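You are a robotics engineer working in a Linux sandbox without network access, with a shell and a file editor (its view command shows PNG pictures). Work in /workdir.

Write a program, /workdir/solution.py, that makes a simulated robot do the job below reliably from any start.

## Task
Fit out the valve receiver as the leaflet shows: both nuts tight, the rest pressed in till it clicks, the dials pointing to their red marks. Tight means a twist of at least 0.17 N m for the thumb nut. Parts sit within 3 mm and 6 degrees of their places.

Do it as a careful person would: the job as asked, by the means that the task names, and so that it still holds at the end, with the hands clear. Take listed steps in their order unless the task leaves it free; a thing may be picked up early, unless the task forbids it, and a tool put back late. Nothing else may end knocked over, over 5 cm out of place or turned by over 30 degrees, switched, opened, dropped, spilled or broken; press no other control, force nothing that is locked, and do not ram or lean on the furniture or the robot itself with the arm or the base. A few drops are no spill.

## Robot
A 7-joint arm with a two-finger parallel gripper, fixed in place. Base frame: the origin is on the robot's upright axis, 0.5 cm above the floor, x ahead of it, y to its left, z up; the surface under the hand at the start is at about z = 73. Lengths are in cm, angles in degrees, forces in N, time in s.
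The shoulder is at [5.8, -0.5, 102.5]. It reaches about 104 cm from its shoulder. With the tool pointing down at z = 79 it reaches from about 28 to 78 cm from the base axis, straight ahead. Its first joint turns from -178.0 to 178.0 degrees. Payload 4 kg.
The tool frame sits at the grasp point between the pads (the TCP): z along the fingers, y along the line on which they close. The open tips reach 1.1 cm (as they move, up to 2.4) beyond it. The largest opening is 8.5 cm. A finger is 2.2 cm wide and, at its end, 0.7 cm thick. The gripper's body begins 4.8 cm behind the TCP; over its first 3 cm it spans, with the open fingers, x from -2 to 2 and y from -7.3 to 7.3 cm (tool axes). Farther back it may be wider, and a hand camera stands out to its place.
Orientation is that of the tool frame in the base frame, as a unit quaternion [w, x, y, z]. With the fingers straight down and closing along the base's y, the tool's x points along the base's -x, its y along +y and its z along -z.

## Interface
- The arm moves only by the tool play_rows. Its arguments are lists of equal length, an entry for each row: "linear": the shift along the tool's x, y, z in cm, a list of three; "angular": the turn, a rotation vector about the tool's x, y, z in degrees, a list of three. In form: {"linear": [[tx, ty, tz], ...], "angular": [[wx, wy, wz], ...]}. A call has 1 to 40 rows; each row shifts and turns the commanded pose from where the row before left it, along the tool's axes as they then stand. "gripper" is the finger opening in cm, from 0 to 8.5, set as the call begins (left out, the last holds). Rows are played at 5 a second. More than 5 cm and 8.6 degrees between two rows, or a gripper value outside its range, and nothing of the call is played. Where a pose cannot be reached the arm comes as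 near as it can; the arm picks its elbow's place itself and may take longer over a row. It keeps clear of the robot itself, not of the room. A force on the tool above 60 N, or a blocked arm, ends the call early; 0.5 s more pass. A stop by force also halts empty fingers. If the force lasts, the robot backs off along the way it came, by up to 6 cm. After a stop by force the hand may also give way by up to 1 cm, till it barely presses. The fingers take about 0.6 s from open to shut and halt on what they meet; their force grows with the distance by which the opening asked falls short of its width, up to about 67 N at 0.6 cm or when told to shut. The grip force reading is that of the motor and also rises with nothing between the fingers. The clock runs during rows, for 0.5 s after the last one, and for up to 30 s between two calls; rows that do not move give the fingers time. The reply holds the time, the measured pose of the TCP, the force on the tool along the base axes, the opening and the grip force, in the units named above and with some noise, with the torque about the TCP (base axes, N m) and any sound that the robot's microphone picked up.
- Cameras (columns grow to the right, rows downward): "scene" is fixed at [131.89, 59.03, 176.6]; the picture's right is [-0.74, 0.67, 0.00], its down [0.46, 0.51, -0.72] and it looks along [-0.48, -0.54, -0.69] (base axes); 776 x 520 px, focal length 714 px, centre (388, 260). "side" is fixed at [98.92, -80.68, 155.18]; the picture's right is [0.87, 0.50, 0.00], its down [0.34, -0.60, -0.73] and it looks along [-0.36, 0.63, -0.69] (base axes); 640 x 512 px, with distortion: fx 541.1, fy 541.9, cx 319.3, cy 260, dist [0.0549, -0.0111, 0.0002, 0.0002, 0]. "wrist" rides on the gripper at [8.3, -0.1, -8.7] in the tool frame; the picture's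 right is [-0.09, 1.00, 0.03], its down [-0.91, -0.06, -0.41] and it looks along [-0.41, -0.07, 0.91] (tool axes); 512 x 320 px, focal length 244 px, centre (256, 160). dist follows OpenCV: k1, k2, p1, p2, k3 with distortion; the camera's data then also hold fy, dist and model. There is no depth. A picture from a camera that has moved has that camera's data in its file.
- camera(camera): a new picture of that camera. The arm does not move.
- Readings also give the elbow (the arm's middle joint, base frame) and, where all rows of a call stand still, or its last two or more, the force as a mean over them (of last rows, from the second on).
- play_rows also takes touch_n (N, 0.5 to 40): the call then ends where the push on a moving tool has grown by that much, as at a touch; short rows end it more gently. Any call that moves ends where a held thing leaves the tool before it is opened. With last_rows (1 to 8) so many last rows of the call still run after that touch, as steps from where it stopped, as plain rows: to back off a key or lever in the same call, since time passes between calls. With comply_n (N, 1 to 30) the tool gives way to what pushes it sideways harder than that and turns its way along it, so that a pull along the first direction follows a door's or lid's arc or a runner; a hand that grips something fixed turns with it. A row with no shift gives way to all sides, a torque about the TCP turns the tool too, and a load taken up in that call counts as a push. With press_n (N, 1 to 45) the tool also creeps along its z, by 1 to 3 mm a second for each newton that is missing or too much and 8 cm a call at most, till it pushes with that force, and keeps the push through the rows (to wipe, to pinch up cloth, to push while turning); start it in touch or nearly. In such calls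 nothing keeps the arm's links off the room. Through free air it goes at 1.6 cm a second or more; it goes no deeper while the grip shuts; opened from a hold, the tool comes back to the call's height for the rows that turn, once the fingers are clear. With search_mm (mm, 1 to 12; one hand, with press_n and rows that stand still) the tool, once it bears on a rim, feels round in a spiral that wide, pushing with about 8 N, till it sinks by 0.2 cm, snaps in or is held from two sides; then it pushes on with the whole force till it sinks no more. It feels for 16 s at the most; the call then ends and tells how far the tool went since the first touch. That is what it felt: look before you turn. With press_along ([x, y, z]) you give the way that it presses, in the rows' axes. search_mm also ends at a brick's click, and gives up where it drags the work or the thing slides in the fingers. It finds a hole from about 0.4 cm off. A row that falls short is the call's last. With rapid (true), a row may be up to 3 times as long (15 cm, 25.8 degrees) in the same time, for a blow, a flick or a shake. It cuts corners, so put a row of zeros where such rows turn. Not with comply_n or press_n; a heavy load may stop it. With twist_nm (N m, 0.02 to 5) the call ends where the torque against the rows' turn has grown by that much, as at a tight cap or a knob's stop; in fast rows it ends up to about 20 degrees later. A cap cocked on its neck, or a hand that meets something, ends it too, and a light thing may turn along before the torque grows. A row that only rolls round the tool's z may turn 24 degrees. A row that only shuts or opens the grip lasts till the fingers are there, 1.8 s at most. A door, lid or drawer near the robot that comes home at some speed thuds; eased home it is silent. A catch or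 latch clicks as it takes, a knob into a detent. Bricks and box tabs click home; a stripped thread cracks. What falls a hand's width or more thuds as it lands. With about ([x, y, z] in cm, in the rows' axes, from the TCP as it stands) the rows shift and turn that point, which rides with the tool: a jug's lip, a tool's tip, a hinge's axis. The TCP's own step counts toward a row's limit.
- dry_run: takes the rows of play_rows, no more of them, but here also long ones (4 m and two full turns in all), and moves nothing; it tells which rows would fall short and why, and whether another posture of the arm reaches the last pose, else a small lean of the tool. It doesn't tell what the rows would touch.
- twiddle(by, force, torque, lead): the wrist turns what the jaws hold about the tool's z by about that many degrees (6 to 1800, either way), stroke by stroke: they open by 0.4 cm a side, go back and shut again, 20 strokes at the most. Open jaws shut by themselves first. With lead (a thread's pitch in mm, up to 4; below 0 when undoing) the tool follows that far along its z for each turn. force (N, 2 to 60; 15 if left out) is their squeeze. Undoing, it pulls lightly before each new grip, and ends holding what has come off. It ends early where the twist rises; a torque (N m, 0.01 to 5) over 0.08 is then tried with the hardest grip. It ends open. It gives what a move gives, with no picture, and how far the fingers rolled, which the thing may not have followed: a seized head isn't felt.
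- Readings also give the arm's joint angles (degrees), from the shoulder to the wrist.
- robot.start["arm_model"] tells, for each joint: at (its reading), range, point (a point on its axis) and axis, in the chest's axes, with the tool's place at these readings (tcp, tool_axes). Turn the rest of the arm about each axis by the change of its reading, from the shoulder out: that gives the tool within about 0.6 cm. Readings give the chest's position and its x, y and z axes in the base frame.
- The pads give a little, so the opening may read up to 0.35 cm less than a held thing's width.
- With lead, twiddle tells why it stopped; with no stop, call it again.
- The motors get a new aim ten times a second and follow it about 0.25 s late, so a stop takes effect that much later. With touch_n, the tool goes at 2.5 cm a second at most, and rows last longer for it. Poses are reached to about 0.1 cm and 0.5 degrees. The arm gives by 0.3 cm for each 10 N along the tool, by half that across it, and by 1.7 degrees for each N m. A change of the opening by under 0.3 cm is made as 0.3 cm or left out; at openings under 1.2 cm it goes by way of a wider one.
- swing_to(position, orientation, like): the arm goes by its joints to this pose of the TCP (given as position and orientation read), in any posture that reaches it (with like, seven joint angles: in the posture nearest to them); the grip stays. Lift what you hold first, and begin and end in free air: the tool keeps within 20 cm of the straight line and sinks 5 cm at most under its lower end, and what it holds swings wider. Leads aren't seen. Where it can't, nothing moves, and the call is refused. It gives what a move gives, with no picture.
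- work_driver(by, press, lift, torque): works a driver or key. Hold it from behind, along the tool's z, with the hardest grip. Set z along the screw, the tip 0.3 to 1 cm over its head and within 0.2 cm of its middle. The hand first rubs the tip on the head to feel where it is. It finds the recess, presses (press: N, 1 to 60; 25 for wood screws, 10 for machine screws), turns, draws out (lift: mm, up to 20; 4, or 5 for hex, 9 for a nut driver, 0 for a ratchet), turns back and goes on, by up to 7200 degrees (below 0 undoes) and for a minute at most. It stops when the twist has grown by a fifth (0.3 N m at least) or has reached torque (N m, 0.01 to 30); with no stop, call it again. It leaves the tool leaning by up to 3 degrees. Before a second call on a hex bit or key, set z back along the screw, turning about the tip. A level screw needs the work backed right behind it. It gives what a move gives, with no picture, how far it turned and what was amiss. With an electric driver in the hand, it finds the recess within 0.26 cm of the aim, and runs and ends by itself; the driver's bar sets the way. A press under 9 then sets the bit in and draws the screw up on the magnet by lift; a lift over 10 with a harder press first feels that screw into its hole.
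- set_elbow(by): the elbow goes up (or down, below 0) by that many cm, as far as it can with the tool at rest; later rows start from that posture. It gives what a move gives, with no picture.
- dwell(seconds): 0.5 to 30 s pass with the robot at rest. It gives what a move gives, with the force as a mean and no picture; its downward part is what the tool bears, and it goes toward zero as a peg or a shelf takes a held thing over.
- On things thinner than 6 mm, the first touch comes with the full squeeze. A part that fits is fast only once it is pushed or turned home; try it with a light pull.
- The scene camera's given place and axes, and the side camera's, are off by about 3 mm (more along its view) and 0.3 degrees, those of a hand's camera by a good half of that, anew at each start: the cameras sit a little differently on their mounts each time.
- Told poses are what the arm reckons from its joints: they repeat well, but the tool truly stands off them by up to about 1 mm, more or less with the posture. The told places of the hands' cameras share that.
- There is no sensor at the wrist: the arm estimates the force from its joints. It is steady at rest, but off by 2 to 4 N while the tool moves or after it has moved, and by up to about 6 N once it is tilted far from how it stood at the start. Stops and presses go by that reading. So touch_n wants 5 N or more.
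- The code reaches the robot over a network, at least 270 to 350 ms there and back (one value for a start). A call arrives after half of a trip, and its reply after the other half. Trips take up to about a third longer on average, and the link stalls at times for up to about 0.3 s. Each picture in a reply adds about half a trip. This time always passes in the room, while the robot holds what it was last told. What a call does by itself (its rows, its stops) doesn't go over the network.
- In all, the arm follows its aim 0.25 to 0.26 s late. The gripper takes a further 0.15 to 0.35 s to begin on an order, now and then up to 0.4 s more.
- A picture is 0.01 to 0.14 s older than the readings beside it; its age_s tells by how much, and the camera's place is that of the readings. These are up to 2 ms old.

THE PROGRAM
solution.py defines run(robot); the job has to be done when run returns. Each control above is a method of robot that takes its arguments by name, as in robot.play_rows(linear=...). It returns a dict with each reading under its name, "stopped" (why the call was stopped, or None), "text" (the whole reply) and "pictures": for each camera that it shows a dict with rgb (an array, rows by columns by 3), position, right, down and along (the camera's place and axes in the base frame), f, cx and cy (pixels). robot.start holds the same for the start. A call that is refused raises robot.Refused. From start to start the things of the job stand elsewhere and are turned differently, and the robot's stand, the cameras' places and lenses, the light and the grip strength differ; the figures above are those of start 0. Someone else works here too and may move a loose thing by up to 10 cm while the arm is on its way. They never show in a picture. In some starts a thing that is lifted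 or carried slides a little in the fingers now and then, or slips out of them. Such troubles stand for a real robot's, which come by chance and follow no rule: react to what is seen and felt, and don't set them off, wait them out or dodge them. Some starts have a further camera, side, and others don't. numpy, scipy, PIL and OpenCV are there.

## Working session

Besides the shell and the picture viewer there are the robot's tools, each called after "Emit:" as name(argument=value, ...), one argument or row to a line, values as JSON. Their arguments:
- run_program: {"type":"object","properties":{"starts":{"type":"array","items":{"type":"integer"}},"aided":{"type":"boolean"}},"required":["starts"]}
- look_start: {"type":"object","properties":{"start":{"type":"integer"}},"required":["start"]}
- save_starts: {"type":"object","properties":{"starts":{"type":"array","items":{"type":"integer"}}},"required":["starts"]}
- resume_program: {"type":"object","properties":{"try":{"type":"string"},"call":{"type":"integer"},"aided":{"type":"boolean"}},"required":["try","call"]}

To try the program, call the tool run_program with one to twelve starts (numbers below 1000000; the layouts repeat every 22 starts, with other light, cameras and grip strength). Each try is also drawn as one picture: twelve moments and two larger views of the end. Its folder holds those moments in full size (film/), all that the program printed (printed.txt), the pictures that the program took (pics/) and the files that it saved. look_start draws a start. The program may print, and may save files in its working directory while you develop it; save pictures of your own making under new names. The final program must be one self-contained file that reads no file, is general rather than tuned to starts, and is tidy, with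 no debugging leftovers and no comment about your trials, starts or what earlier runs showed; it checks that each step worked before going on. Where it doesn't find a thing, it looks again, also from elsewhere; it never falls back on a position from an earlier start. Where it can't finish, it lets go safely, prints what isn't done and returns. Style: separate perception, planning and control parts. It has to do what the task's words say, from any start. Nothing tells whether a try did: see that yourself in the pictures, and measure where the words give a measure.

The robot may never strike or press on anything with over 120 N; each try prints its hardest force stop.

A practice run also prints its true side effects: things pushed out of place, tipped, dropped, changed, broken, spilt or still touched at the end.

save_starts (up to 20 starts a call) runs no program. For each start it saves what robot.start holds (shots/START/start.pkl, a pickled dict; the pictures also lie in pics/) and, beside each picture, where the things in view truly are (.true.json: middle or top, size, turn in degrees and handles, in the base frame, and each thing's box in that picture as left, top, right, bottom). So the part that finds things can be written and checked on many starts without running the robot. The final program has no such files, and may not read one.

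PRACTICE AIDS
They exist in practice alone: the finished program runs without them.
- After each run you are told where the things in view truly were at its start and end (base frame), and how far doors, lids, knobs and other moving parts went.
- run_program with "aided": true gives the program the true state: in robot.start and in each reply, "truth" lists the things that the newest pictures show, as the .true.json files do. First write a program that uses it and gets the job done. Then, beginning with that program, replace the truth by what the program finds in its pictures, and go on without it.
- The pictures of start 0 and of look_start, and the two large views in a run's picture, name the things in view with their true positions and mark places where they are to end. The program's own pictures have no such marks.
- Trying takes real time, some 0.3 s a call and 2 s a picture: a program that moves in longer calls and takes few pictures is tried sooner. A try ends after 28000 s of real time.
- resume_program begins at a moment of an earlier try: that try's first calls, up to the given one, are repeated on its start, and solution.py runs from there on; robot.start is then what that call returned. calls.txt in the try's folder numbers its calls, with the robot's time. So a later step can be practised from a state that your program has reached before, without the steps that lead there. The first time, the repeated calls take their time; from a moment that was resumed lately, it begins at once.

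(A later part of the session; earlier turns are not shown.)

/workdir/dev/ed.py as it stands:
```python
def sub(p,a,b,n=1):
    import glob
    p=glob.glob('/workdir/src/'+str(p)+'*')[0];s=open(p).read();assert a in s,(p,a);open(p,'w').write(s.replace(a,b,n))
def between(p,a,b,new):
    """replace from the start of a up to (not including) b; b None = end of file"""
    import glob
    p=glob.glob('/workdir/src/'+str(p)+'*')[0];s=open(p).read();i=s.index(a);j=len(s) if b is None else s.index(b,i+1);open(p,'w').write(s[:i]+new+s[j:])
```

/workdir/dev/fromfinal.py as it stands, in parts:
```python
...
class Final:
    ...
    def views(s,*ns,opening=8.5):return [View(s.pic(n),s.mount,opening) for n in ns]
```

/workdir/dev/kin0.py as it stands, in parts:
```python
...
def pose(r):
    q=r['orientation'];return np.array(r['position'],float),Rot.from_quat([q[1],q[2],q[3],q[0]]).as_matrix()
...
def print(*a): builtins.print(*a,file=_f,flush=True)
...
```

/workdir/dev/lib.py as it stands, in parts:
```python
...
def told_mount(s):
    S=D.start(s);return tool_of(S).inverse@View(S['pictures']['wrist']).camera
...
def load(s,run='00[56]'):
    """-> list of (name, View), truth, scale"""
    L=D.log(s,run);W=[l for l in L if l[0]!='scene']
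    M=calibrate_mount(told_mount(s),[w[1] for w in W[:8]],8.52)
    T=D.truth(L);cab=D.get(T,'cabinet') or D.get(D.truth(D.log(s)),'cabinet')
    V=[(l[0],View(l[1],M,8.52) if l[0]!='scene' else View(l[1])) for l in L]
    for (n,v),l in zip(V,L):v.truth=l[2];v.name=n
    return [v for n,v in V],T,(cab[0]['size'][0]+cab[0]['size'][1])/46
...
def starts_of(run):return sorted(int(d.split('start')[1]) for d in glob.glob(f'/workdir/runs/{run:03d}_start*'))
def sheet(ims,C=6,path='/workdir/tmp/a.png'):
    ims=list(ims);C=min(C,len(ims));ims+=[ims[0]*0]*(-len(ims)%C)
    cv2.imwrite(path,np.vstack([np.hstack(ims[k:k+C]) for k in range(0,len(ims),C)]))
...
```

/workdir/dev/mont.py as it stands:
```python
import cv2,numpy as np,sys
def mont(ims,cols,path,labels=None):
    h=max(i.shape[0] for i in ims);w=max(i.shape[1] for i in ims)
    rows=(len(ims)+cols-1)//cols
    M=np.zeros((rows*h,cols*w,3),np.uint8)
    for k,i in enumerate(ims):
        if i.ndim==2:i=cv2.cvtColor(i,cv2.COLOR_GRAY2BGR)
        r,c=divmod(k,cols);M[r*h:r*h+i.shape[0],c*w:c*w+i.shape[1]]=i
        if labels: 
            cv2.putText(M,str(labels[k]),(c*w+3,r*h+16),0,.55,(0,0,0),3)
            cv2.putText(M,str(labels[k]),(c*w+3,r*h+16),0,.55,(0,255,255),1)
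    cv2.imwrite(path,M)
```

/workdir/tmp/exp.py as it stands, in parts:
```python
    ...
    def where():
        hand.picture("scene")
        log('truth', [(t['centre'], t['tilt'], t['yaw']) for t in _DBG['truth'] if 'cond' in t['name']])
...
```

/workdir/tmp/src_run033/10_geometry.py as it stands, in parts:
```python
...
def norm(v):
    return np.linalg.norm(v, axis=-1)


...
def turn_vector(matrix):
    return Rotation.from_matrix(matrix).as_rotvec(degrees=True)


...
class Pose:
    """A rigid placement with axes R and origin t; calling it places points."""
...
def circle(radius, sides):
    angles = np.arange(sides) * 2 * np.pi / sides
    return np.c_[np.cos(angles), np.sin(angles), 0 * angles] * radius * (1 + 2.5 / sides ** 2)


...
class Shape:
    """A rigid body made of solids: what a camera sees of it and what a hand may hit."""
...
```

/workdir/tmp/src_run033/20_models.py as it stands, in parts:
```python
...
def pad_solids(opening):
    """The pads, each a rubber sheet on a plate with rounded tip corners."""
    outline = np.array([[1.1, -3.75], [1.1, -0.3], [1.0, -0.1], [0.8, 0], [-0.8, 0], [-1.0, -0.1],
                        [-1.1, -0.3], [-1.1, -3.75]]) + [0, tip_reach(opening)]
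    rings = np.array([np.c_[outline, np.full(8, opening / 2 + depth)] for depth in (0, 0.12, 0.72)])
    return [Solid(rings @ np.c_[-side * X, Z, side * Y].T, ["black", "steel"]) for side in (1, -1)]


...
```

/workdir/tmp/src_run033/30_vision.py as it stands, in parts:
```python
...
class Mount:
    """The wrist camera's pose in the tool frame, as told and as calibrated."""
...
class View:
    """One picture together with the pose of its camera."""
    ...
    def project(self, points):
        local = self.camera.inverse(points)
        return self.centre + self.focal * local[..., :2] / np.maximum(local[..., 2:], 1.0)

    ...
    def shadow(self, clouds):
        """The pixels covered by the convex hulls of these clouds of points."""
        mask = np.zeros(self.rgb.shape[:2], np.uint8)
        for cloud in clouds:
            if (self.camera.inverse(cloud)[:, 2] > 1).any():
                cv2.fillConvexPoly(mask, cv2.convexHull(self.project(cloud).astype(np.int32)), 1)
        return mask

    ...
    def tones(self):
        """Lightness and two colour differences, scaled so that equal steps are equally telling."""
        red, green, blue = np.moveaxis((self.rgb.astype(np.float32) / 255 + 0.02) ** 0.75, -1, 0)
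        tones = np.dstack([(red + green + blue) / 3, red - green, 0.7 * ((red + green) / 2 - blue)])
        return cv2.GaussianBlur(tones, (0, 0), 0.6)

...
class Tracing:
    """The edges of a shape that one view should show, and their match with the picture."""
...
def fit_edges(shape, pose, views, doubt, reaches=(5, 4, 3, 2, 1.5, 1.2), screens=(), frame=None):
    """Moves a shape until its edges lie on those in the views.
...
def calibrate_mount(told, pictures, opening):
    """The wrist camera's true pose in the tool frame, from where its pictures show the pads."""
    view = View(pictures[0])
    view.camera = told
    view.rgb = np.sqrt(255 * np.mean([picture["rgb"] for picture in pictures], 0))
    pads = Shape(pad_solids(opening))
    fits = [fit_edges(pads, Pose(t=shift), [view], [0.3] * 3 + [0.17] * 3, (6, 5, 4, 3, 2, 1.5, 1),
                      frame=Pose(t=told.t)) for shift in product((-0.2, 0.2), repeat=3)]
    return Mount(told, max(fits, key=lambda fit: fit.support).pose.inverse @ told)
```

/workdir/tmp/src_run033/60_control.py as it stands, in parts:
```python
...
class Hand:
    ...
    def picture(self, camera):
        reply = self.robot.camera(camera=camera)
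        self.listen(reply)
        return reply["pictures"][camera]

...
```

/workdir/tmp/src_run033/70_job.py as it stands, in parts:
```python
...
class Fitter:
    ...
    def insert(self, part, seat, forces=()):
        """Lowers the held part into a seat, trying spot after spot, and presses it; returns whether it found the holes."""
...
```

Emit:
save_starts(
  starts=[110,111,112,113,114,115,116,118,120,121,125,126,22007,88013,110014,154018,176019,198020,220021,242000],
)

```text
shots/110: start.pkl, pics/000_scene.true.json, pics/000_wrist.true.json, pics/000_side.true.json
shots/111: start.pkl, pics/000_scene.true.json, pics/000_wrist.true.json, pics/000_side.true.json
shots/112: start.pkl, pics/000_scene.true.json, pics/000_wrist.true.json, pics/000_side.true.json
shots/113: start.pkl, pics/000_scene.true.json, pics/000_wrist.true.json, pics/000_side.true.json
shots/114: start.pkl, pics/000_scene.true.json, pics/000_wrist.true.json, pics/000_side.true.json
shots/115: start.pkl, pics/000_scene.true.json, pics/000_wrist.true.json, pics/000_side.true.json
shots/116: start.pkl, pics/000_scene.true.json, pics/000_wrist.true.json, pics/000_side.true.json
shots/118: start.pkl, pics/000_scene.true.json, pics/000_wrist.true.json, pics/000_side.true.json
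shots/120: start.pkl, pics/000_scene.true.json, pics/000_wrist.true.json, pics/000_side.true.json
shots/121: start.pkl, pics/000_scene.true.json, pics/000_wrist.true.json, pics/000_side.true.json
shots/125: start.pkl, pics/000_scene.true.json, pics/000_wrist.true.json, pics/000_side.true.json
shots/126: start.pkl, pics/000_scene.true.json, pics/000_wrist.true.json, pics/000_side.true.json
shots/22007: start.pkl, pics/000_scene.true.json, pics/000_wrist.true.json, pics/000_side.true.json
shots/88013: start.pkl, pics/000_scene.true.json, pics/000_wrist.true.json, pics/000_side.true.json
shots/110014: start.pkl, pics/000_scene.true.json, pics/000_wrist.true.json, pics/000_side.true.json
shots/154018: start.pkl, pics/000_scene.true.json, pics/000_wrist.true.json, pics/000_side.true.json
shots/176019: start.pkl, pics/000_scene.true.json, pics/000_wrist.true.json, pics/000_side.true.json
shots/198020: start.pkl, pics/000_scene.true.json, pics/000_wrist.true.json, pics/000_side.true.json
shots/220021: start.pkl, pics/000_scene.true.json, pics/000_wrist.true.json, pics/000_side.true.json
shots/242000: start.pkl, pics/000_scene.true.json, pics/000_wrist.true.json, pics/000_side.true.json
```

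Emit:
save_starts(
  starts=[264016,308,312,319,324,325,328,329],
)

```text
shots/264016: start.pkl, pics/000_scene.true.json, pics/000_wrist.true.json, pics/000_side.true.json
shots/308: start.pkl, pics/000_scene.true.json, pics/000_wrist.true.json, pics/000_side.true.json
shots/312: start.pkl, pics/000_scene.true.json, pics/000_wrist.true.json, pics/000_side.true.json
shots/319: start.pkl, pics/000_scene.true.json, pics/000_wrist.true.json, pics/000_side.true.json
shots/324: start.pkl, pics/000_scene.true.json, pics/000_wrist.true.json, pics/000_side.true.json
shots/325: start.pkl, pics/000_scene.true.json, pics/000_wrist.true.json, pics/000_side.true.json
shots/328: start.pkl, pics/000_scene.true.json, pics/000_wrist.true.json, pics/000_side.true.json
shots/329: start.pkl, pics/000_scene.true.json, pics/000_wrist.true.json, pics/000_side.true.json
```

```bash
cd /workdir/dev && cat > mountset.py <<'E'
"""collect (told mount, six survey pictures) of every recorded start -> tmp/mountset.pkl"""
from lib import *
import json
out={}
for Dr in sorted(glob.glob('/workdir/runs/0*_start*')):
    run,start=int(Dr.split('/')[-1][:3]),int(Dr.split('start')[1])
    if run<9: continue
    told=None
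    if os.path.exists(f'/workdir/shots/{start}'): told=told_mount(start)
    elif os.path.exists(Dr+'/views.pkl'):
        try: told=Pose(*pickle.load(open(Dr+'/views.pkl','rb'))['state']['mount'][0])
        except Exception as e: continue
    fs=sorted(glob.glob(Dr+'/pics/*_wrist.png'),key=lambda f:int(os.path.basename(f).split('_')[0]))
    if told is None or len(fs)<30 or run in (12,13,14,15,16,17,25,26,27): continue
    out[start]=(run,(told.R,told.t),fs[2:8],fs[8:30])
pickle.dump(out,open('/workdir/tmp/mountset.pkl','wb'));print(len(out))
E
python mountset.py; cat > mounttest.py <<'E'
from lib import *
import json
S=pickle.load(open('/workdir/tmp/mountset.pkl','rb'))
def pic(f):
    d=json.load(open(f[:-3]+'json'));d['rgb']=cv2.imread(f)[...,::-1].copy();return d
res=[]
for s,(run,told,fs,_) in S.items():
    told=Pose(*told);P=[pic(f) for f in fs]
    view=View(P[0]);view.camera=told;view.rgb=np.sqrt(255*np.mean([p['rgb'] for p in P],0))
    pads=Shape(pad_solids(8.52))
    fits=[fit_edges(pads,Pose(t=shift),[view],[0.3]*3+[0.17]*3,(6,5,4,3,2,1.5,1),frame=Pose(t=told.t)) for shift in product((-0.2,0.2),repeat=3)]
    fits.sort(key=lambda f:-f.support);b=fits[0]
    other=[f for f in fits if norm(f.pose.t-b.pose.t)>0.12]
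    each=[fit_edges(Shape([p]),b.pose,[view],[1e-4]*6,(1,)).support for p in pad_solids(8.52)]
    print(s,run,'f %.0f'%view.focal,'%.2f'%b.support,np.array(each),b.pose(told.t)-told.t,turn_vector(b.pose.R),'agree',8-len(other),'next %.2f'%other[0].support if other else '')
    res.append(np.r_[b.pose(told.t)-told.t,turn_vector(b.pose.R)])
print(np.mean(res,0),np.std(res,0))
E
time python mounttest.py
```

```text
101
1 10 f 255 0.47 [0.48 0.46] [-0.12  0.11 -0.16] [-0.   -0.02  0.2 ] agree 7 next 0.20
10 18 f 224 0.37 [0.42 0.32] [ 0.07 -0.12 -0.05] [-0.   -0.03  0.14] agree 8 
14 10 f 270 0.39 [0.39 0.4 ] [ 0.27  0.02 -0.38] [ 0.01 -0.14 -0.03] agree 6 next 0.31
18 18 f 243 0.34 [0.34 0.33] [-0.07  0.09  0.28] [ 0.08 -0.09 -0.12] agree 8 
2 10 f 254 0.44 [0.43 0.44] [ 0.15  0.26 -0.13] [ 0.05  0.07 -0.  ] agree 4 next 0.29
3 10 f 235 0.32 [0.33 0.29] [-0.21 -0.01  0.16] [ 0.07 -0.06 -0.03] agree 8 
8 18 f 250 0.35 [0.34 0.35] [-0.12 -0.23 -0.17] [-0.03 -0.12 -0.11] agree 6 next 0.19
0 18 f 244 0.37 [0.36 0.38] [ 0.07 -0.2  -0.01] [-0.15 -0.11  0.13] agree 6 next 0.25
13 10 f 229 0.32 [0.34 0.3 ] [-0.12 -0.01  0.12] [ 0.05 -0.05  0.01] agree 7 next 0.30
15 10 f 238 0.34 [0.31 0.38] [ 0.03 -0.12 -0.28] [-0.09 -0.02 -0.12] agree 7 next 0.31
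16 18 f 263 0.46 [0.46 0.47] [ 0.   -0.03  0.01] [ 0.2   0.11 -0.05] agree 8 
29 11 f 227 0.41 [0.42 0.42] [ 0.06 -0.06 -0.33] [ 0.05  0.   -0.06] agree 6 next 0.35
31 10 f 263 0.43 [0.42 0.44] [-0.12  0.01 -0.09] [-0.15 -0.07 -0.16] agree 8 
4 10 f 229 0.41 [0.43 0.4 ] [ 0.17 -0.06  0.03] [-0.14 -0.    0.16] agree 7 next 0.25
6 11 f 265 0.32 [0.29 0.33] [0.07 0.03 0.08] [-0.16 -0.05  0.07] agree 6 next 0.23
17 18 f 228 0.37 [0.38 0.34] [0.03 0.02 0.03] [ 0.05 -0.01 -0.21] agree 8 
11 18 f 235 0.49 [0.49 0.48] [ 0.16 -0.03 -0.44] [ 0.13  0.04 -0.14] agree 6 next 0.31
12 18 f 234 0.49 [0.46 0.5 ] [ 0.19  0.05 -0.13] [-0.01  0.01  0.12] agree 7 next 0.31
19 18 f 225 0.51 [0.48 0.53] [ 0.16 -0.11 -0.3 ] [ 0.17 -0.04  0.12] agree 5 next 0.39
20 18 f 266 0.46 [0.44 0.49] [-0.02 -0.16  0.24] [-0.11 -0.06  0.03] agree 3 next 0.35
43 18 f 273 0.30 [0.31 0.29] [-0.27  0.    0.2 ] [ 0.08 -0.13 -0.19] agree 7 next 0.15
5 18 f 268 0.44 [0.44 0.46] [ 0.   -0.05 -0.16] [-0.07 -0.03 -0.01] agree 8 
22 21 f 259 0.42 [0.42 0.44] [ 0.05  0.03 -0.04] [-0.03 -0.06 -0.01] agree 8 
23 21 f 274 0.45 [0.45 0.47] [-0.01 -0.05 -0.19] [ 0.02 -0.15 -0.1 ] agree 8 
24 21 f 229 0.49 [0.48 0.49] [ 0.27 -0.    0.01] [-0.12  0.06  0.15] agree 7 next 0.21
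25 21 f 259 0.34 [0.36 0.32] [-0.24  0.08 -0.09] [-0.04  0.07 -0.02] agree 5 next 0.33
26 21 f 280 0.40 [0.41 0.41] [ 0.11 -0.06 -0.13] [ 0.14 -0.1  -0.03] agree 6 next 0.29
28 23 f 231 0.42 [0.42 0.43] [ 0.06  0.03 -0.13] [ 0.11 -0.06 -0.1 ] agree 8 
35 21 f 230 0.36 [0.36 0.36] [-0.1   0.11  0.05] [-0.04 -0.02 -0.01] agree 8 
36 21 f 265 0.44 [0.43 0.45] [-0.16  0.11  0.57] [-0.03 -0.03 -0.02] agree 2 next 0.32
37 23 f 278 0.30 [0.34 0.27] [ 0.1  -0.17  0.07] [ 0.01 -0.12  0.04] agree 5 next 0.27
39 21 f 249 0.47 [0.47 0.47] [ 0.01  0.09 -0.16] [-0.12  0.03  0.13] agree 7 next 0.30
51 23 f 274 0.39 [0.38 0.41] [-0.18  0.08  0.27] [0.07 0.01 0.04] agree 8 
53 21 f 267 0.31 [0.31 0.31] [ 0.1  -0.1   0.07] [-0.17 -0.07  0.06] agree 6 next 0.30
71 24 f 228 0.47 [0.48 0.47] [ 0.11  0.11 -0.03] [-0.13 -0.1   0.05] agree 6 next 0.26
72 24 f 239 0.30 [0.31 0.28] [ 0.06 -0.   -0.03] [ 0.06 -0.12 -0.09] agree 5 next 0.29
74 24 f 267 0.48 [0.45 0.5 ] [ 0.02 -0.15 -0.14] [ 0.01 -0.08  0.09] agree 6 next 0.28
76 24 f 262 0.42 [0.44 0.41] [ 0.02  0.04 -0.12] [-0.03 -0.02 -0.06] agree 8 
77 24 f 271 0.45 [0.44 0.45] [-0.16  0.07  0.28] [-0.01  0.08 -0.1 ] agree 7 next 0.34
81 24 f 267 0.45 [0.46 0.45] [0.06 0.04 0.03] [ 0.22 -0.12 -0.03] agree 8 
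82 24 f 238 0.36 [0.38 0.36] [0.04 0.21 0.02] [-0.04 -0.01  0.06] agree 5 next 0.27
84 24 f 253 0.44 [0.46 0.43] [ 0.06  0.08 -0.2 ] [-0.05  0.02 -0.03] agree 6 next 0.33
85 24 f 228 0.32 [0.31 0.32] [-0.12  0.    0.01] [-0.02 -0.02  0.04] agree 8 
86 24 f 256 0.35 [0.34 0.34] [-0.05  0.04 -0.17] [ 0.08 -0.04 -0.09] agree 8 
87 24 f 226 0.43 [0.45 0.43] [-0.15  0.01  0.19] [-0.18  0.03  0.11] agree 6 next 0.32
100 28 f 254 0.49 [0.49 0.47] [-0.06 -0.12 -0.29] [ 0.06  0.02 -0.1 ] agree 5 next 0.40
101 28 f 244 0.43 [0.45 0.44] [ 0.24 -0.04 -0.39] [0.01 0.06 0.08] agree 6 next 0.31
102 28 f 233 0.31 [0.3  0.31] [-0.13 -0.05  0.24] [-0.07 -0.03  0.03] agree 7 next 0.23
105 28 f 260 0.43 [0.43 0.42] [-0.11 -0.16  0.37] [-0.11 -0.01  0.01] agree 6 next 0.23
108 28 f 258 0.48 [0.49 0.49] [-0.07 -0.1   0.09] [ 0.2  -0.01 -0.04] agree 8 
88 28 f 236 0.43 [0.43 0.45] [-0.15 -0.01  0.36] [ 0.09 -0.05  0.01] agree 7 next 0.26
89 28 f 251 0.29 [0.28 0.3 ] [-0.14  0.    0.11] [-0.08 -0.19 -0.02] agree 8 
90 28 f 244 0.43 [0.44 0.43] [-0.15  0.05 -0.09] [0.12 0.02 0.02] agree 8 
91 28 f 268 0.46 [0.44 0.49] [-0.11  0.1  -0.07] [0.04 0.03 0.09] agree 3 next 0.39
92 28 f 279 0.48 [0.48 0.48] [-0.1   0.08  0.25] [ 0.06 -0.12  0.05] agree 8 
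95 28 f 272 0.48 [0.47 0.49] [ 0.07 -0.05  0.07] [ 0.13 -0.01  0.02] agree 8 
97 28 f 223 0.49 [0.48 0.49] [-0.   -0.08  0.23] [-0.04  0.05  0.09] agree 8 
110 29 f 236 0.48 [0.49 0.46] [ 0.07 -0.11  0.1 ] [-0.16 -0.11 -0.18] agree 7 next 0.20
111 29 f 273 0.44 [0.43 0.45] [-0.07 -0.06  0.14] [ 0.09  0.02 -0.06] agree 5 next 0.40
112 29 f 232 0.45 [0.46 0.45] [ 0.03 -0.17  0.02] [-0.02  0.1  -0.02] agree 8 
113 29 f 267 0.43 [0.42 0.43] [-0.05 -0.08  0.11] [-0.04  0.08  0.04] agree 8 
114 29 f 281 0.36 [0.35 0.36] [0.15 0.03 0.02] [ 0.06 -0.09  0.01] agree 8 
115 29 f 247 0.48 [0.48 0.48] [-0.14  0.05  0.01] [ 0.15  0.08 -0.07] agree 7 next 0.22
116 29 f 256 0.41 [0.43 0.42] [0.06 0.07 0.23] [ 0.04 -0.13  0.08] agree 8 
118 29 f 228 0.32 [0.3  0.32] [ 0.22 -0.02 -0.43] [-0.1  -0.09  0.01] agree 4 next 0.30
120 29 f 275 0.49 [0.47 0.48] [ 0.15  0.16 -0.  ] [-0.19 -0.07  0.04] agree 6 next 0.29
121 29 f 229 0.39 [0.4  0.39] [ 0.03 -0.03  0.03] [ 0.14 -0.02 -0.19] agree 8 
125 29 f 234 0.53 [0.55 0.5 ] [ 0.06  0.16 -0.23] [-0.15 -0.1  -0.04] agree 7 next 0.30
126 29 f 227 0.37 [0.39 0.35] [-0.17 -0.09  0.33] [-0.07  0.11  0.06] agree 7 next 0.23
110014 30 f 264 0.44 [0.45 0.44] [-0.02  0.03 -0.06] [-0.03  0.02  0.04] agree 8 
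132017 30 f 246 0.44 [0.43 0.45] [ 0.43  0.05 -0.16] [0.04 0.   0.13] agree 6 next 0.29
154018 30 f 274 0.44 [0.45 0.43] [-0.26 -0.12  0.11] [ 0.16  0.   -0.09] agree 7 next 0.25
176019 30 f 227 0.38 [0.4  0.36] [ 0.23 -0.07 -0.1 ] [0.05 0.05 0.03] agree 8 
198020 30 f 263 0.29 [0.31 0.27] [ 0.03 -0.18 -0.18] [-0.11 -0.1  -0.14] agree 5 next 0.28
220021 30 f 247 0.46 [0.46 0.46] [ 0.02 -0.15  0.17] [-0.01 -0.05  0.11] agree 7 next 0.22
22007 30 f 266 0.48 [0.47 0.48] [ 0.02 -0.08 -0.02] [ 0.17  0.09 -0.11] agree 7 next 0.26
242000 30 f 232 0.35 [0.36 0.35] [ 0.05 -0.26 -0.02] [ 0.16  0.02 -0.07] agree 6 next 0.29
264016 30 f 253 0.43 [0.44 0.4 ] [ 0.06 -0.09 -0.16] [ 0.1  -0.07 -0.07] agree 6 next 0.32
44009 30 f 282 0.36 [0.33 0.38] [ 0.14 -0.03  0.03] [ 0.05 -0.01 -0.08] agree 6 next 0.26
88013 30 f 225 0.37 [0.36 0.38] [ 0.2   0.08 -0.21] [-0.02  0.   -0.05] agree 6 next 0.29
54 32 f 226 0.39 [0.41 0.39] [ 0.09 -0.04  0.06] [ 0.13 -0.08 -0.04] agree 8 
56 32 f 241 0.47 [0.48 0.46] [ 0.21 -0.04  0.04] [-0.16 -0.   -0.  ] agree 7 next 0.21
57 32 f 257 0.33 [0.33 0.32] [-0.25 -0.01  0.16] [-0.06 -0.07  0.02] agree 7 next 0.20
59 32 f 238 0.39 [0.4 0.4] [ 0.06  0.12 -0.24] [-0.04 -0.08  0.19] agree 7 next 0.30
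61 32 f 256 0.49 [0.48 0.49] [ 0.17 -0.06 -0.07] [-0.06 -0.1  -0.15] agree 6 next 0.28
62 32 f 275 0.46 [0.47 0.47] [ 0.09 -0.15 -0.2 ] [ 0.03 -0.06 -0.15] agree 5 next 0.38
63 32 f 239 0.42 [0.42 0.43] [-0.26  0.2   0.34] [ 0.02 -0.03  0.03] agree 3 next 0.27
64 32 f 258 0.38 [0.35 0.41] [ 0.09 -0.1  -0.2 ] [ 0.   -0.11 -0.11] agree 6 next 0.32
66 32 f 246 0.48 [0.47 0.49] [-0.01 -0.04  0.06] [0.03 0.05 0.15] agree 8 
67 32 f 245 0.35 [0.34 0.37] [-0.04 -0.13  0.17] [-0.09  0.02 -0.08] agree 7 next 0.27
69 32 f 269 0.47 [0.46 0.47] [-0.14 -0.07  0.25] [-0.08 -0.11 -0.05] agree 7 next 0.25
308 33 f 232 0.45 [0.47 0.44] [-0.05  0.02  0.4 ] [-0.2  -0.04  0.19] agree 6 next 0.26
310 33 f 269 0.31 [0.21 0.4 ] [-0.4  -0.31  0.21] [-0.13 -0.21 -0.31] agree 1 next 0.30
312 33 f 262 0.46 [0.44 0.48] [-0.05 -0.05  0.29] [ 0.09 -0.04  0.07] agree 6 next 0.30
314 33 f 275 0.46 [0.45 0.48] [ 0.08  0.09 -0.15] [ 0.08 -0.05 -0.  ] agree 6 next 0.28
319 33 f 262 0.51 [0.5  0.49] [-0.04  0.02 -0.2 ] [-0.04 -0.09 -0.01] agree 8 
323 33 f 278 0.51 [0.52 0.51] [ 0.02 -0.01  0.11] [ 0.05 -0.04  0.1 ] agree 8 
324 33 f 258 0.47 [0.47 0.47] [ 0.15  0.12 -0.02] [ 0.14  0.01 -0.03] agree 4 next 0.40
325 33 f 226 0.42 [0.4  0.44] [-0.18  0.04  0.07] [-0.13  0.02 -0.02] agree 7 next 0.34
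328 33 f 255 0.46 [0.47 0.45] [-0.03  0.11 -0.04] [-0.06 -0.02 -0.05] agree 5 next 0.29
329 33 f 259 0.42 [0.41 0.43] [ 0.11 -0.27 -0.03] [-0.03  0.05 -0.03] agree 2 next 0.38
[ 0.   -0.02  0.   -0.   -0.03 -0.01] [0.14 0.1  0.19 0.1  0.07 0.1 ]
real	0m11.657s
user	0m9.867s
sys	0m0.199s
```

```bash
cd /workdir/dev && cat > mounttest2.py <<'E'
from lib import *
import json
S=pickle.load(open('/workdir/tmp/mountset.pkl','rb'))
def pic(f):
    d=json.load(open(f[:-3]+'json'));d['rgb']=cv2.imread(f)[...,::-1].copy();return d
rows=[];t0=time.time()
for s,(run,told,fs,_) in S.items():
    told=Pose(*told);P=[pic(f) for f in fs]
    view=View(P[0]);view.camera=told;view.rgb=np.sqrt(255*np.mean([p['rgb'] for p in P],0))
    solids=pad_solids(8.52);pads=Shape(solids);one=[Shape([p]) for p in solids]
    fits=[fit_edges(pads,Pose(t=shift),[view],[0.3]*3+[0.17]*3,(6,5,4,3,2,1.5,1),frame=Pose(t=told.t)) for shift in product((-0.3,0,0.3),repeat=3)]
    def crit(f):
        each=[fit_edges(p,f.pose,[view],[1e-4]*6,(1,)).support for p in one]
        each2=[fit_edges(p,f.pose,[view],[1e-4]*6,(3,)).support for p in one]
        con=[]
        whole=view.shadow(f.pose(c) for c in pads.hulls)
        for p in solids:
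            face=view.shadow([f.pose(p.rings[0])]);k=np.ones((9,9))
            inner=face>cv2.erode(face,k);outer=cv2.dilate(face,k)>face
            L=view.tones[...,0];con.append(1-L[inner].mean()/L[outer].mean())
        return f.support,min(each),min(each2),min(con)
    C=np.array([crit(f) for f in fits]);b=C[:,3].argmax()
    far=np.array([norm(f.pose.t-fits[b].pose.t)>0.1 for f in fits])
    ratio=C[far].max(0)/C[~far].max(0) if far.any() else np.zeros(4)
    rows.append((s,ratio,(~far).sum(),C[b],fits[b].pose(told.t)-told.t))
print('time each',(time.time()-t0)/len(S))
for k,name in enumerate(['support','min','min3','contrast']):
    print(name,[(r[0],round(float(r[1][k]),2)) for r in sorted(rows,key=lambda r:-r[1][k])[:10]])
print('fewest agreeing',sorted((int(r[2]),r[0]) for r in rows)[:8])
print('lowest contrast',sorted((round(float(r[3][3]),2),r[0]) for r in rows)[:8])
print([r for r in rows if r[0]==310])
E
time python mounttest2.py
```

```text
time each 0.3613190532910942
support [(23, 3.4), (319, 3.34), (108, 3.07), (74, 3.02), (39, 2.97), (91, 2.9), (82, 2.84), (36, 2.8), (16, 2.76), (90, 2.71)]
min [(82, 4.98), (74, 4.31), (113, 4.01), (23, 3.9), (19, 3.67), (319, 3.49), (108, 3.29), (39, 3.22), (51, 3.04), (16, 2.99)]
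min3 [(82, 4.25), (74, 3.79), (23, 3.63), (19, 3.49), (113, 3.39), (51, 3.28), (8, 3.25), (319, 3.16), (39, 3.12), (108, 3.04)]
contrast [(14, 6.45), (102, 5.62), (31, 4.24), (88013, 3.88), (64, 3.44), (2, 3.41), (22, 3.22), (120, 3.21), (76, 2.77), (4, 2.35)]
fewest agreeing [(1, 0), (1, 1), (1, 5), (1, 6), (1, 10), (1, 16), (1, 19), (1, 20)]
lowest contrast [(0.0, 1), (-0.0, 2), (-0.0, 4), (0.0, 5), (0.0, 6), (-0.0, 14), (-0.0, 15), (0.0, 16)]
[(310, array([1.7 , 1.69, 1.71, 0.74]), 2, array([0.18, 0.18, 0.23, 0.06]), array([0.04, 0.04, 0.37]))]
real	0m36.845s
user	0m36.632s
sys	0m0.156s
```

```bash
cd /workdir && grep -n "class Solid" -A32 src/10_geometry.py; grep -n "class Shape" -A40 src/10_geometry.py
```

```text
131:class Solid:
132-    """A skin stretched over rings of vertices, with a material for each band between two."""
133-
134-    def __init__(self, rings, materials):
135-        rings = np.asarray(rings, float)
136-        if isinstance(materials, str):
137-            materials = [materials] * (len(rings) - 1)
138-        ends = np.broadcast_to(rings.mean(1, keepdims=True), rings.shape)
139-        self.rings = np.concatenate([ends[:1], rings, ends[-1:]])
140-        self.materials = np.array([materials[0], *materials, materials[-1]])
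141-        self.beside = np.roll(self.rings, -1, 1)
142-        across = np.cross(self.beside[1:] - self.rings[:-1], self.rings[1:] - self.beside[:-1])
143-        self.normals, self.areas = unit(across), norm(across) / 2
144-        self.bounds = np.array([rings.min((0, 1)), rings.max((0, 1))])
145-        self.flat = norm(ends[-1, 0] - ends[0, 0]) < 0.01
146-
147-    def edges(self):
148-        """Both ends of each edge, the normals of the two faces there, and their materials."""
149-        V, N = self.rings, self.normals
150-        M = np.repeat(self.materials[:, None], V.shape[1], 1)
151-        around = V[1:-1], self.beside[1:-1], N[1:], N[:-1], M[1:], M[:-1]
152-        along = V[:-1], V[1:], np.roll(N, 1, 1), N, M, M
153-        return [np.concatenate([a.reshape(-1, *a.shape[2:]), b.reshape(-1, *b.shape[2:])])
154-                for a, b in zip(around, along)]
155-
156-    def skin(self, spacing):
157-        """Points spread evenly over the surface, with their normals and materials."""
158-        total = np.cumsum(self.areas)
159-        marks = np.arange(0.5, total[-1] / spacing ** 2) * spacing ** 2
160-        face = np.searchsorted(total, marks)
161-        band, side = np.unravel_index(face, self.areas.shape)
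162-        u = ((total[face] - marks) / self.areas[band, side])[:, None]
163-        v = np.arange(len(face)) * 0.618034 % 1
202:class Shape:
203-    """A rigid body made of solids: what a camera sees of it and what a hand may hit."""
204-
205-    def __init__(self, solids, scale=1.0, spacing=0.25):
206-        self.solids = [Solid(s.rings[1:-1] * scale, list(s.materials[1:-1])) for s in solids]
207-        self.scale, self.spacing = scale, spacing * scale
208-        self.vertices = np.vstack([s.rings.reshape(-1, 3) for s in self.solids])
209-        self.bounds = np.array([self.vertices.min(0), self.vertices.max(0)])
210-        self.middle = self.bounds.mean(0)
211-        self.radius = norm(self.vertices - self.middle).max()
212-        pieces = [piece for s in self.solids for piece in s.convex_pieces()]
213-        self.planes = np.vstack(pieces).astype(np.float32)
214-        self.first_planes = np.cumsum([0] + [len(piece) for piece in pieces[:-1]])
215-        self.edges = [np.concatenate(column) for column in zip(*(s.edges() for s in self.solids))]
216-
217-    def skin(self, spacing):
218-        """Points on the surface, with their normals and materials; flat marks cover what they lie on."""
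219-        points, normals, materials = map(np.concatenate, zip(*(s.skin(spacing) for s in self.solids)))
220-        keep = np.ones(len(points), bool)
221-        for mark in (s for s in self.solids if s.flat):
222-            middle = mark.bounds.mean(0)
223-            near = np.flatnonzero(norm(points - middle) < norm(mark.rings[1] - middle).max())
224-            under = (np.abs(points[near] - middle) < mark.bounds[1] - middle + 0.08).all(1)
225-            keep[near[under & (materials[near] != mark.materials[0])]] = False
226-        return points[keep], normals[keep], materials[keep]
227-
228-    @cached_property
229-    def cloud(self):
230-        return np.vstack([self.vertices] + [s.skin(self.spacing / 3)[0] for s in self.solids if not s.flat])
231-
232-    @cached_property
233-    def patches(self):
234-        """For each of the DIRECTIONS, surface points that face it, and their materials.
235-
236-        Small patches of a material get more than their share of the points.
237-        """
238-        points, normals, materials = self.skin(self.radius / 50)
239-        names = sorted(set(materials) - {"hole"})
240-        groups = [np.flatnonzero(materials == name) for name in names]
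241-        chosen = np.concatenate([group[(np.arange(160) * 0.754878 % 1 * len(group)).astype(int)] for group in groups])
242-        labels = np.repeat(np.arange(len(names)), 160)
```

```bash
cd /workdir/dev && sed -i 's/f.pose(p.rings\[0\])/f.pose(p.rings[1:3].reshape(-1,3))/' mounttest2.py && time python mounttest2.py
```

```text
time each 0.36505348611586164
support [(77, 1.24), (310, 1.03), (53, 1.0), (72, 0.98), (6, 0.96), (25, 0.96), (86, 0.95), (198020, 0.95), (8, 0.94), (118, 0.94)]
min [(77, 1.27), (72, 1.02), (25, 0.99), (13, 0.98), (329, 0.91), (111, 0.91), (91, 0.89), (324, 0.86), (22, 0.85), (325, 0.85)]
min3 [(77, 1.26), (13, 0.96), (25, 0.95), (72, 0.95), (329, 0.92), (111, 0.9), (91, 0.89), (29, 0.88), (2, 0.86), (22, 0.85)]
contrast [(102, 0.97), (81, 0.96), (36, 0.95), (61, 0.95), (308, 0.95), (3, 0.94), (77, 0.93), (57, 0.92), (43, 0.91), (63, 0.9)]
fewest agreeing [(2, 77), (8, 36), (9, 72), (9, 111), (10, 91), (10, 329), (11, 63), (12, 100)]
lowest contrast [(0.25, 308), (0.25, 88013), (0.25, 176019), (0.26, 23), (0.26, 61), (0.26, 64), (0.26, 114), (0.27, 3)]
[(310, array([1.03, 0.72, 0.59, 0.67]), 14, array([0.3 , 0.29, 0.39, 0.3 ]), array([ 0.05,  0.04, -0.33]))]
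real	0m37.224s
user	0m36.994s
sys	0m0.155s
```

```bash
cd /workdir/dev && cat > mounttest3.py <<'E'
from lib import *
import json
S=pickle.load(open('/workdir/tmp/mountset.pkl','rb'))
def pic(f):
    d=json.load(open(f[:-3]+'json'));d['rgb']=cv2.imread(f)[...,::-1].copy();return d
rows=[];t0=time.time();ims={}
for s,(run,told,fs,_) in S.items():
    told=Pose(*told);P=[pic(f) for f in fs]
    view=View(P[0]);view.camera=told;view.rgb=np.sqrt(255*np.mean([p['rgb'] for p in P],0))
    solids=pad_solids(8.52);pads=Shape(solids);one=[Shape([p]) for p in solids]
    fits=[fit_edges(pads,Pose(t=shift),[view],[0.3]*3+[0.17]*3,(6,5,4,3,2,1.5,1),frame=Pose(t=told.t)) for shift in product((-0.3,0,0.3),repeat=3)]
    def crit(f):
        each=[fit_edges(p,f.pose,[view],[1e-4]*6,(2,)).support for p in one]
        con=[]
        for p in solids:
            face=view.shadow([f.pose(p.rings[1:3].reshape(-1,3))]);k=np.ones((9,9))
            inner=face>cv2.erode(face,k);outer=cv2.dilate(face,k)>face
            L=view.tones[...,0];con.append(1-L[inner].mean()/L[outer].mean())
        return min(np.array(each)*con),f.support
    C=np.array([crit(f) for f in fits]);b=C[:,0].argmax()
    d=np.array([norm(f.pose.t-fits[b].pose.t) for f in fits]);far=d>0.1
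    o=np.argmax(np.where(far,C[:,0],-9))
    rows.append((round(float(C[o,0]/C[b,0]),2),s,round(float(d[o]),2),round(float(d[C[:,1].argmax()]),2),round(float(C[b,0]),3)))
    im=cv2.resize(view.rgb.astype(np.uint8)[...,::-1],None,fx=3,fy=3,interpolation=cv2.INTER_CUBIC)
    for k,col in((o,(0,255,0)),(b,(255,0,255))):
        t=Tracing(pads,fits[k].pose,view);px=view.project(fits[k].pose(t.points))*3+1
        for p in px:cv2.circle(im,tuple(p.round().astype(int)),1,col,-1)
    y=int(px[:,1].min())-20;l,r=px[px[:,0]<px[:,0].mean(),0].mean(),px[px[:,0]>px[:,0].mean(),0].mean()
    im=np.pad(im,((0,400),(0,0),(0,0)));ims[s]=np.hstack([im[y:y+330,int(c)-130:int(c)+130] for c in(l,r)]).copy();cv2.putText(ims[s],str(s),(3,20),0,.7,(0,0,255),2)
rows.sort(reverse=True)
print('(ratio,start,dist of rival,dist of best-support,score)',rows[:12]);print('changed',[r for r in rows if r[3]>0.04]);print('lowest',sorted(r[4] for r in rows)[:5])
I=[ims[r[1]] for r in rows[:5]]+[ims[310]]
cv2.imwrite('/workdir/tmp/a.png',np.vstack([np.hstack(I[:3]),np.hstack(I[3:])]))
E
time python mounttest3.py
```

```text
(ratio,start,dist of rival,dist of best-support,score) [(0.98, 85, 0.0, 0.0, 0.09), (0.85, 77, 0.13, 0.0, 0.134), (0.82, 72, 0.17, 0.0, 0.082), (0.82, 25, 0.16, 0.0, 0.1), (0.76, 61, 0.14, 0.0, 0.121), (0.75, 57, 0.54, 0.0, 0.095), (0.73, 43, 0.52, 0.0, 0.094), (0.72, 13, 0.19, 0.0, 0.099), (0.71, 64, 0.18, 0.0, 0.104), (0.7, 89, 0.53, 0.0, 0.081), (0.7, 81, 0.12, 0.0, 0.118), (0.69, 29, 0.15, 0.0, 0.129)]
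changed [(0.39, 310, 0.72, 0.77, 0.089)]
lowest [0.078, 0.081, 0.082, 0.083, 0.087]
real	0m34.117s
user	0m33.838s
sys	0m0.159s
```

View /workdir/tmp/a.png

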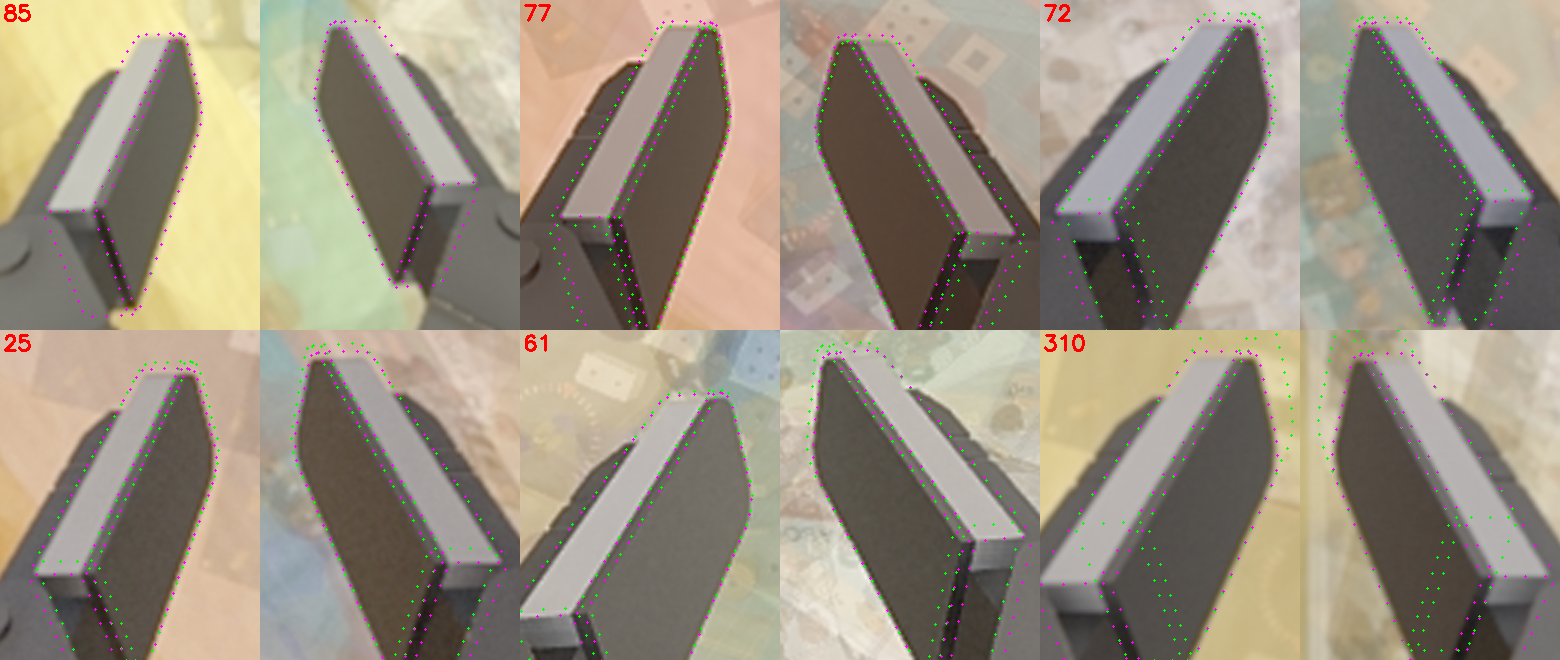

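```bash
cd /workdir && python - <<'E'
import sys;sys.path.insert(0,'dev')
from ed import sub
sub('30','''    """The wrist camera's true pose in the tool frame, from where its pictures show the pads."""
    view = View(pictures[0])
    view.camera = told
    view.rgb = np.sqrt(255 * np.mean([picture["rgb"] for picture in pictures], 0))
    pads = Shape(pad_solids(opening))
    fits = [fit_edges(pads, Pose(t=shift), [view], [0.3] * 3 + [0.17] * 3, (6, 5, 4, 3, 2, 1.5, 1),
                      frame=Pose(t=told.t)) for shift in product((-0.2, 0.2), repeat=3)]
    return Mount(told, max(fits, key=lambda fit: fit.support).pose.inverse @ told)
''','''    """The wrist camera's true pose in the tool frame, from where its pictures show both pads."""
    def match(pad, pose):
        """How well a pad lies on edges, with its rubber darker than what is round that."""
        rubber, block = view.shadow([pose(np.vstack(pad.rings[1:3]))]), np.ones((9, 9))
        inside, outside = (view.tones[rubber != grow(rubber, block), 0].mean() for grow in (cv2.erode, cv2.dilate))
        return fit_edges(Shape([pad]), pose, [view], [1e-4] * 6, (2,)).support * (1 - inside / outside)

    view, pads = View(pictures[0]), pad_solids(opening)
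    view.camera = told
    view.rgb = np.sqrt(255 * np.mean([picture["rgb"] for picture in pictures], 0))
    poses = [fit_edges(Shape(pads), Pose(t=shift), [view], [0.3] * 3 + [0.17] * 3, (6, 5, 4, 3, 2, 1.5, 1),
                       frame=Pose(t=told.t)).pose for shift in product((-0.3, 0, 0.3), repeat=3)]
    return Mount(told, max(poses, key=lambda pose: min(match(pad, pose) for pad in pads)).inverse @ told)
''')
E
cat > dev/mounttest4.py <<'E'
from lib import *
import json
S=pickle.load(open('/workdir/tmp/mountset.pkl','rb'))
def pic(f):
    d=json.load(open(f[:-3]+'json'));d['rgb']=cv2.imread(f)[...,::-1].copy();return d
out=[];t0=time.time()
for s,(run,told,fs,more) in S.items():
    told=Pose(*told)
    M=[calibrate_mount(told,[pic(f) for f in F],8.52).true for F in (fs,more[:6],more[6:12])]
    out.append((round(float(max(norm(m.t-M[0].t) for m in M)),3),s,round(float(norm(M[0].t-told.t)),2)))
print((time.time()-t0)/303,sorted(out)[::-1][:8],[o for o in out if o[1]==310])
E
cd dev && python mounttest4.py
```

```text
0.34547216585367035 [(0.048, 23, 0.2), (0.043, 116, 0.25), (0.041, 17, 0.04), (0.033, 59, 0.27), (0.031, 114, 0.16), (0.03, 86, 0.18), (0.028, 111, 0.16), (0.025, 24, 0.27)] [(0.02, 310, 0.34)]
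```

```bash
cd /workdir && W=192 C=8 python dev/strip.py 33_323 1450 2150 && sed -n '/def grasp/,/def take/p' src/70_job.py
```

```text
54 pictures 218 218
    def grasp(self, part, stance):
        """Closes the fingers on a part; gently where they get little of a light one, which a hard grip would shoot out."""
        hand, planned = self.hand, stance.hold
        part.tried.append(stance.tool)
        self.hover(stance)
        part.pose, view = stance.part, hand.look()
        there = self.bench.confirm(part, view)
        log('hover shift', part.pose.t - stance.part.t)  #dbg
        report(self, 'hover', [view], part)  #dbg
        if not there:
            raise Trouble("it has moved")
        arrived = hand.reach_in(part.pose @ planned.pose.inverse, stance.back)
        in_hand = hand.tool.inverse @ part.pose
        if arrived and planned.cost > POOR_GRIP and part.kind not in (TRANSFORMER, HORN):
            hand.clasp(planned.width)
        elif arrived:
            hand.grip(0)
        log('width', hand.opening, 'for', planned.width, 'arrived', arrived)  #dbg
        if not (arrived and 0.5 < hand.opening < planned.width + 0.6):
            hand.release(stance)
            raise Trouble("the fingers did not get hold of it")
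        hold = Hold(in_hand, planned.contact, hand.opening + 0.1, np.inf, in_hand)
        if (firm := squeezed(part, hold)) and abs(hold.width - planned.width) < 0.5:
            hold.cost, hold.expected, hold.doubt = planned.cost, firm, 0.8
        hand.part, hand.hold, hand.clicked = part, hold, False

    def take(self, part, stance):
```

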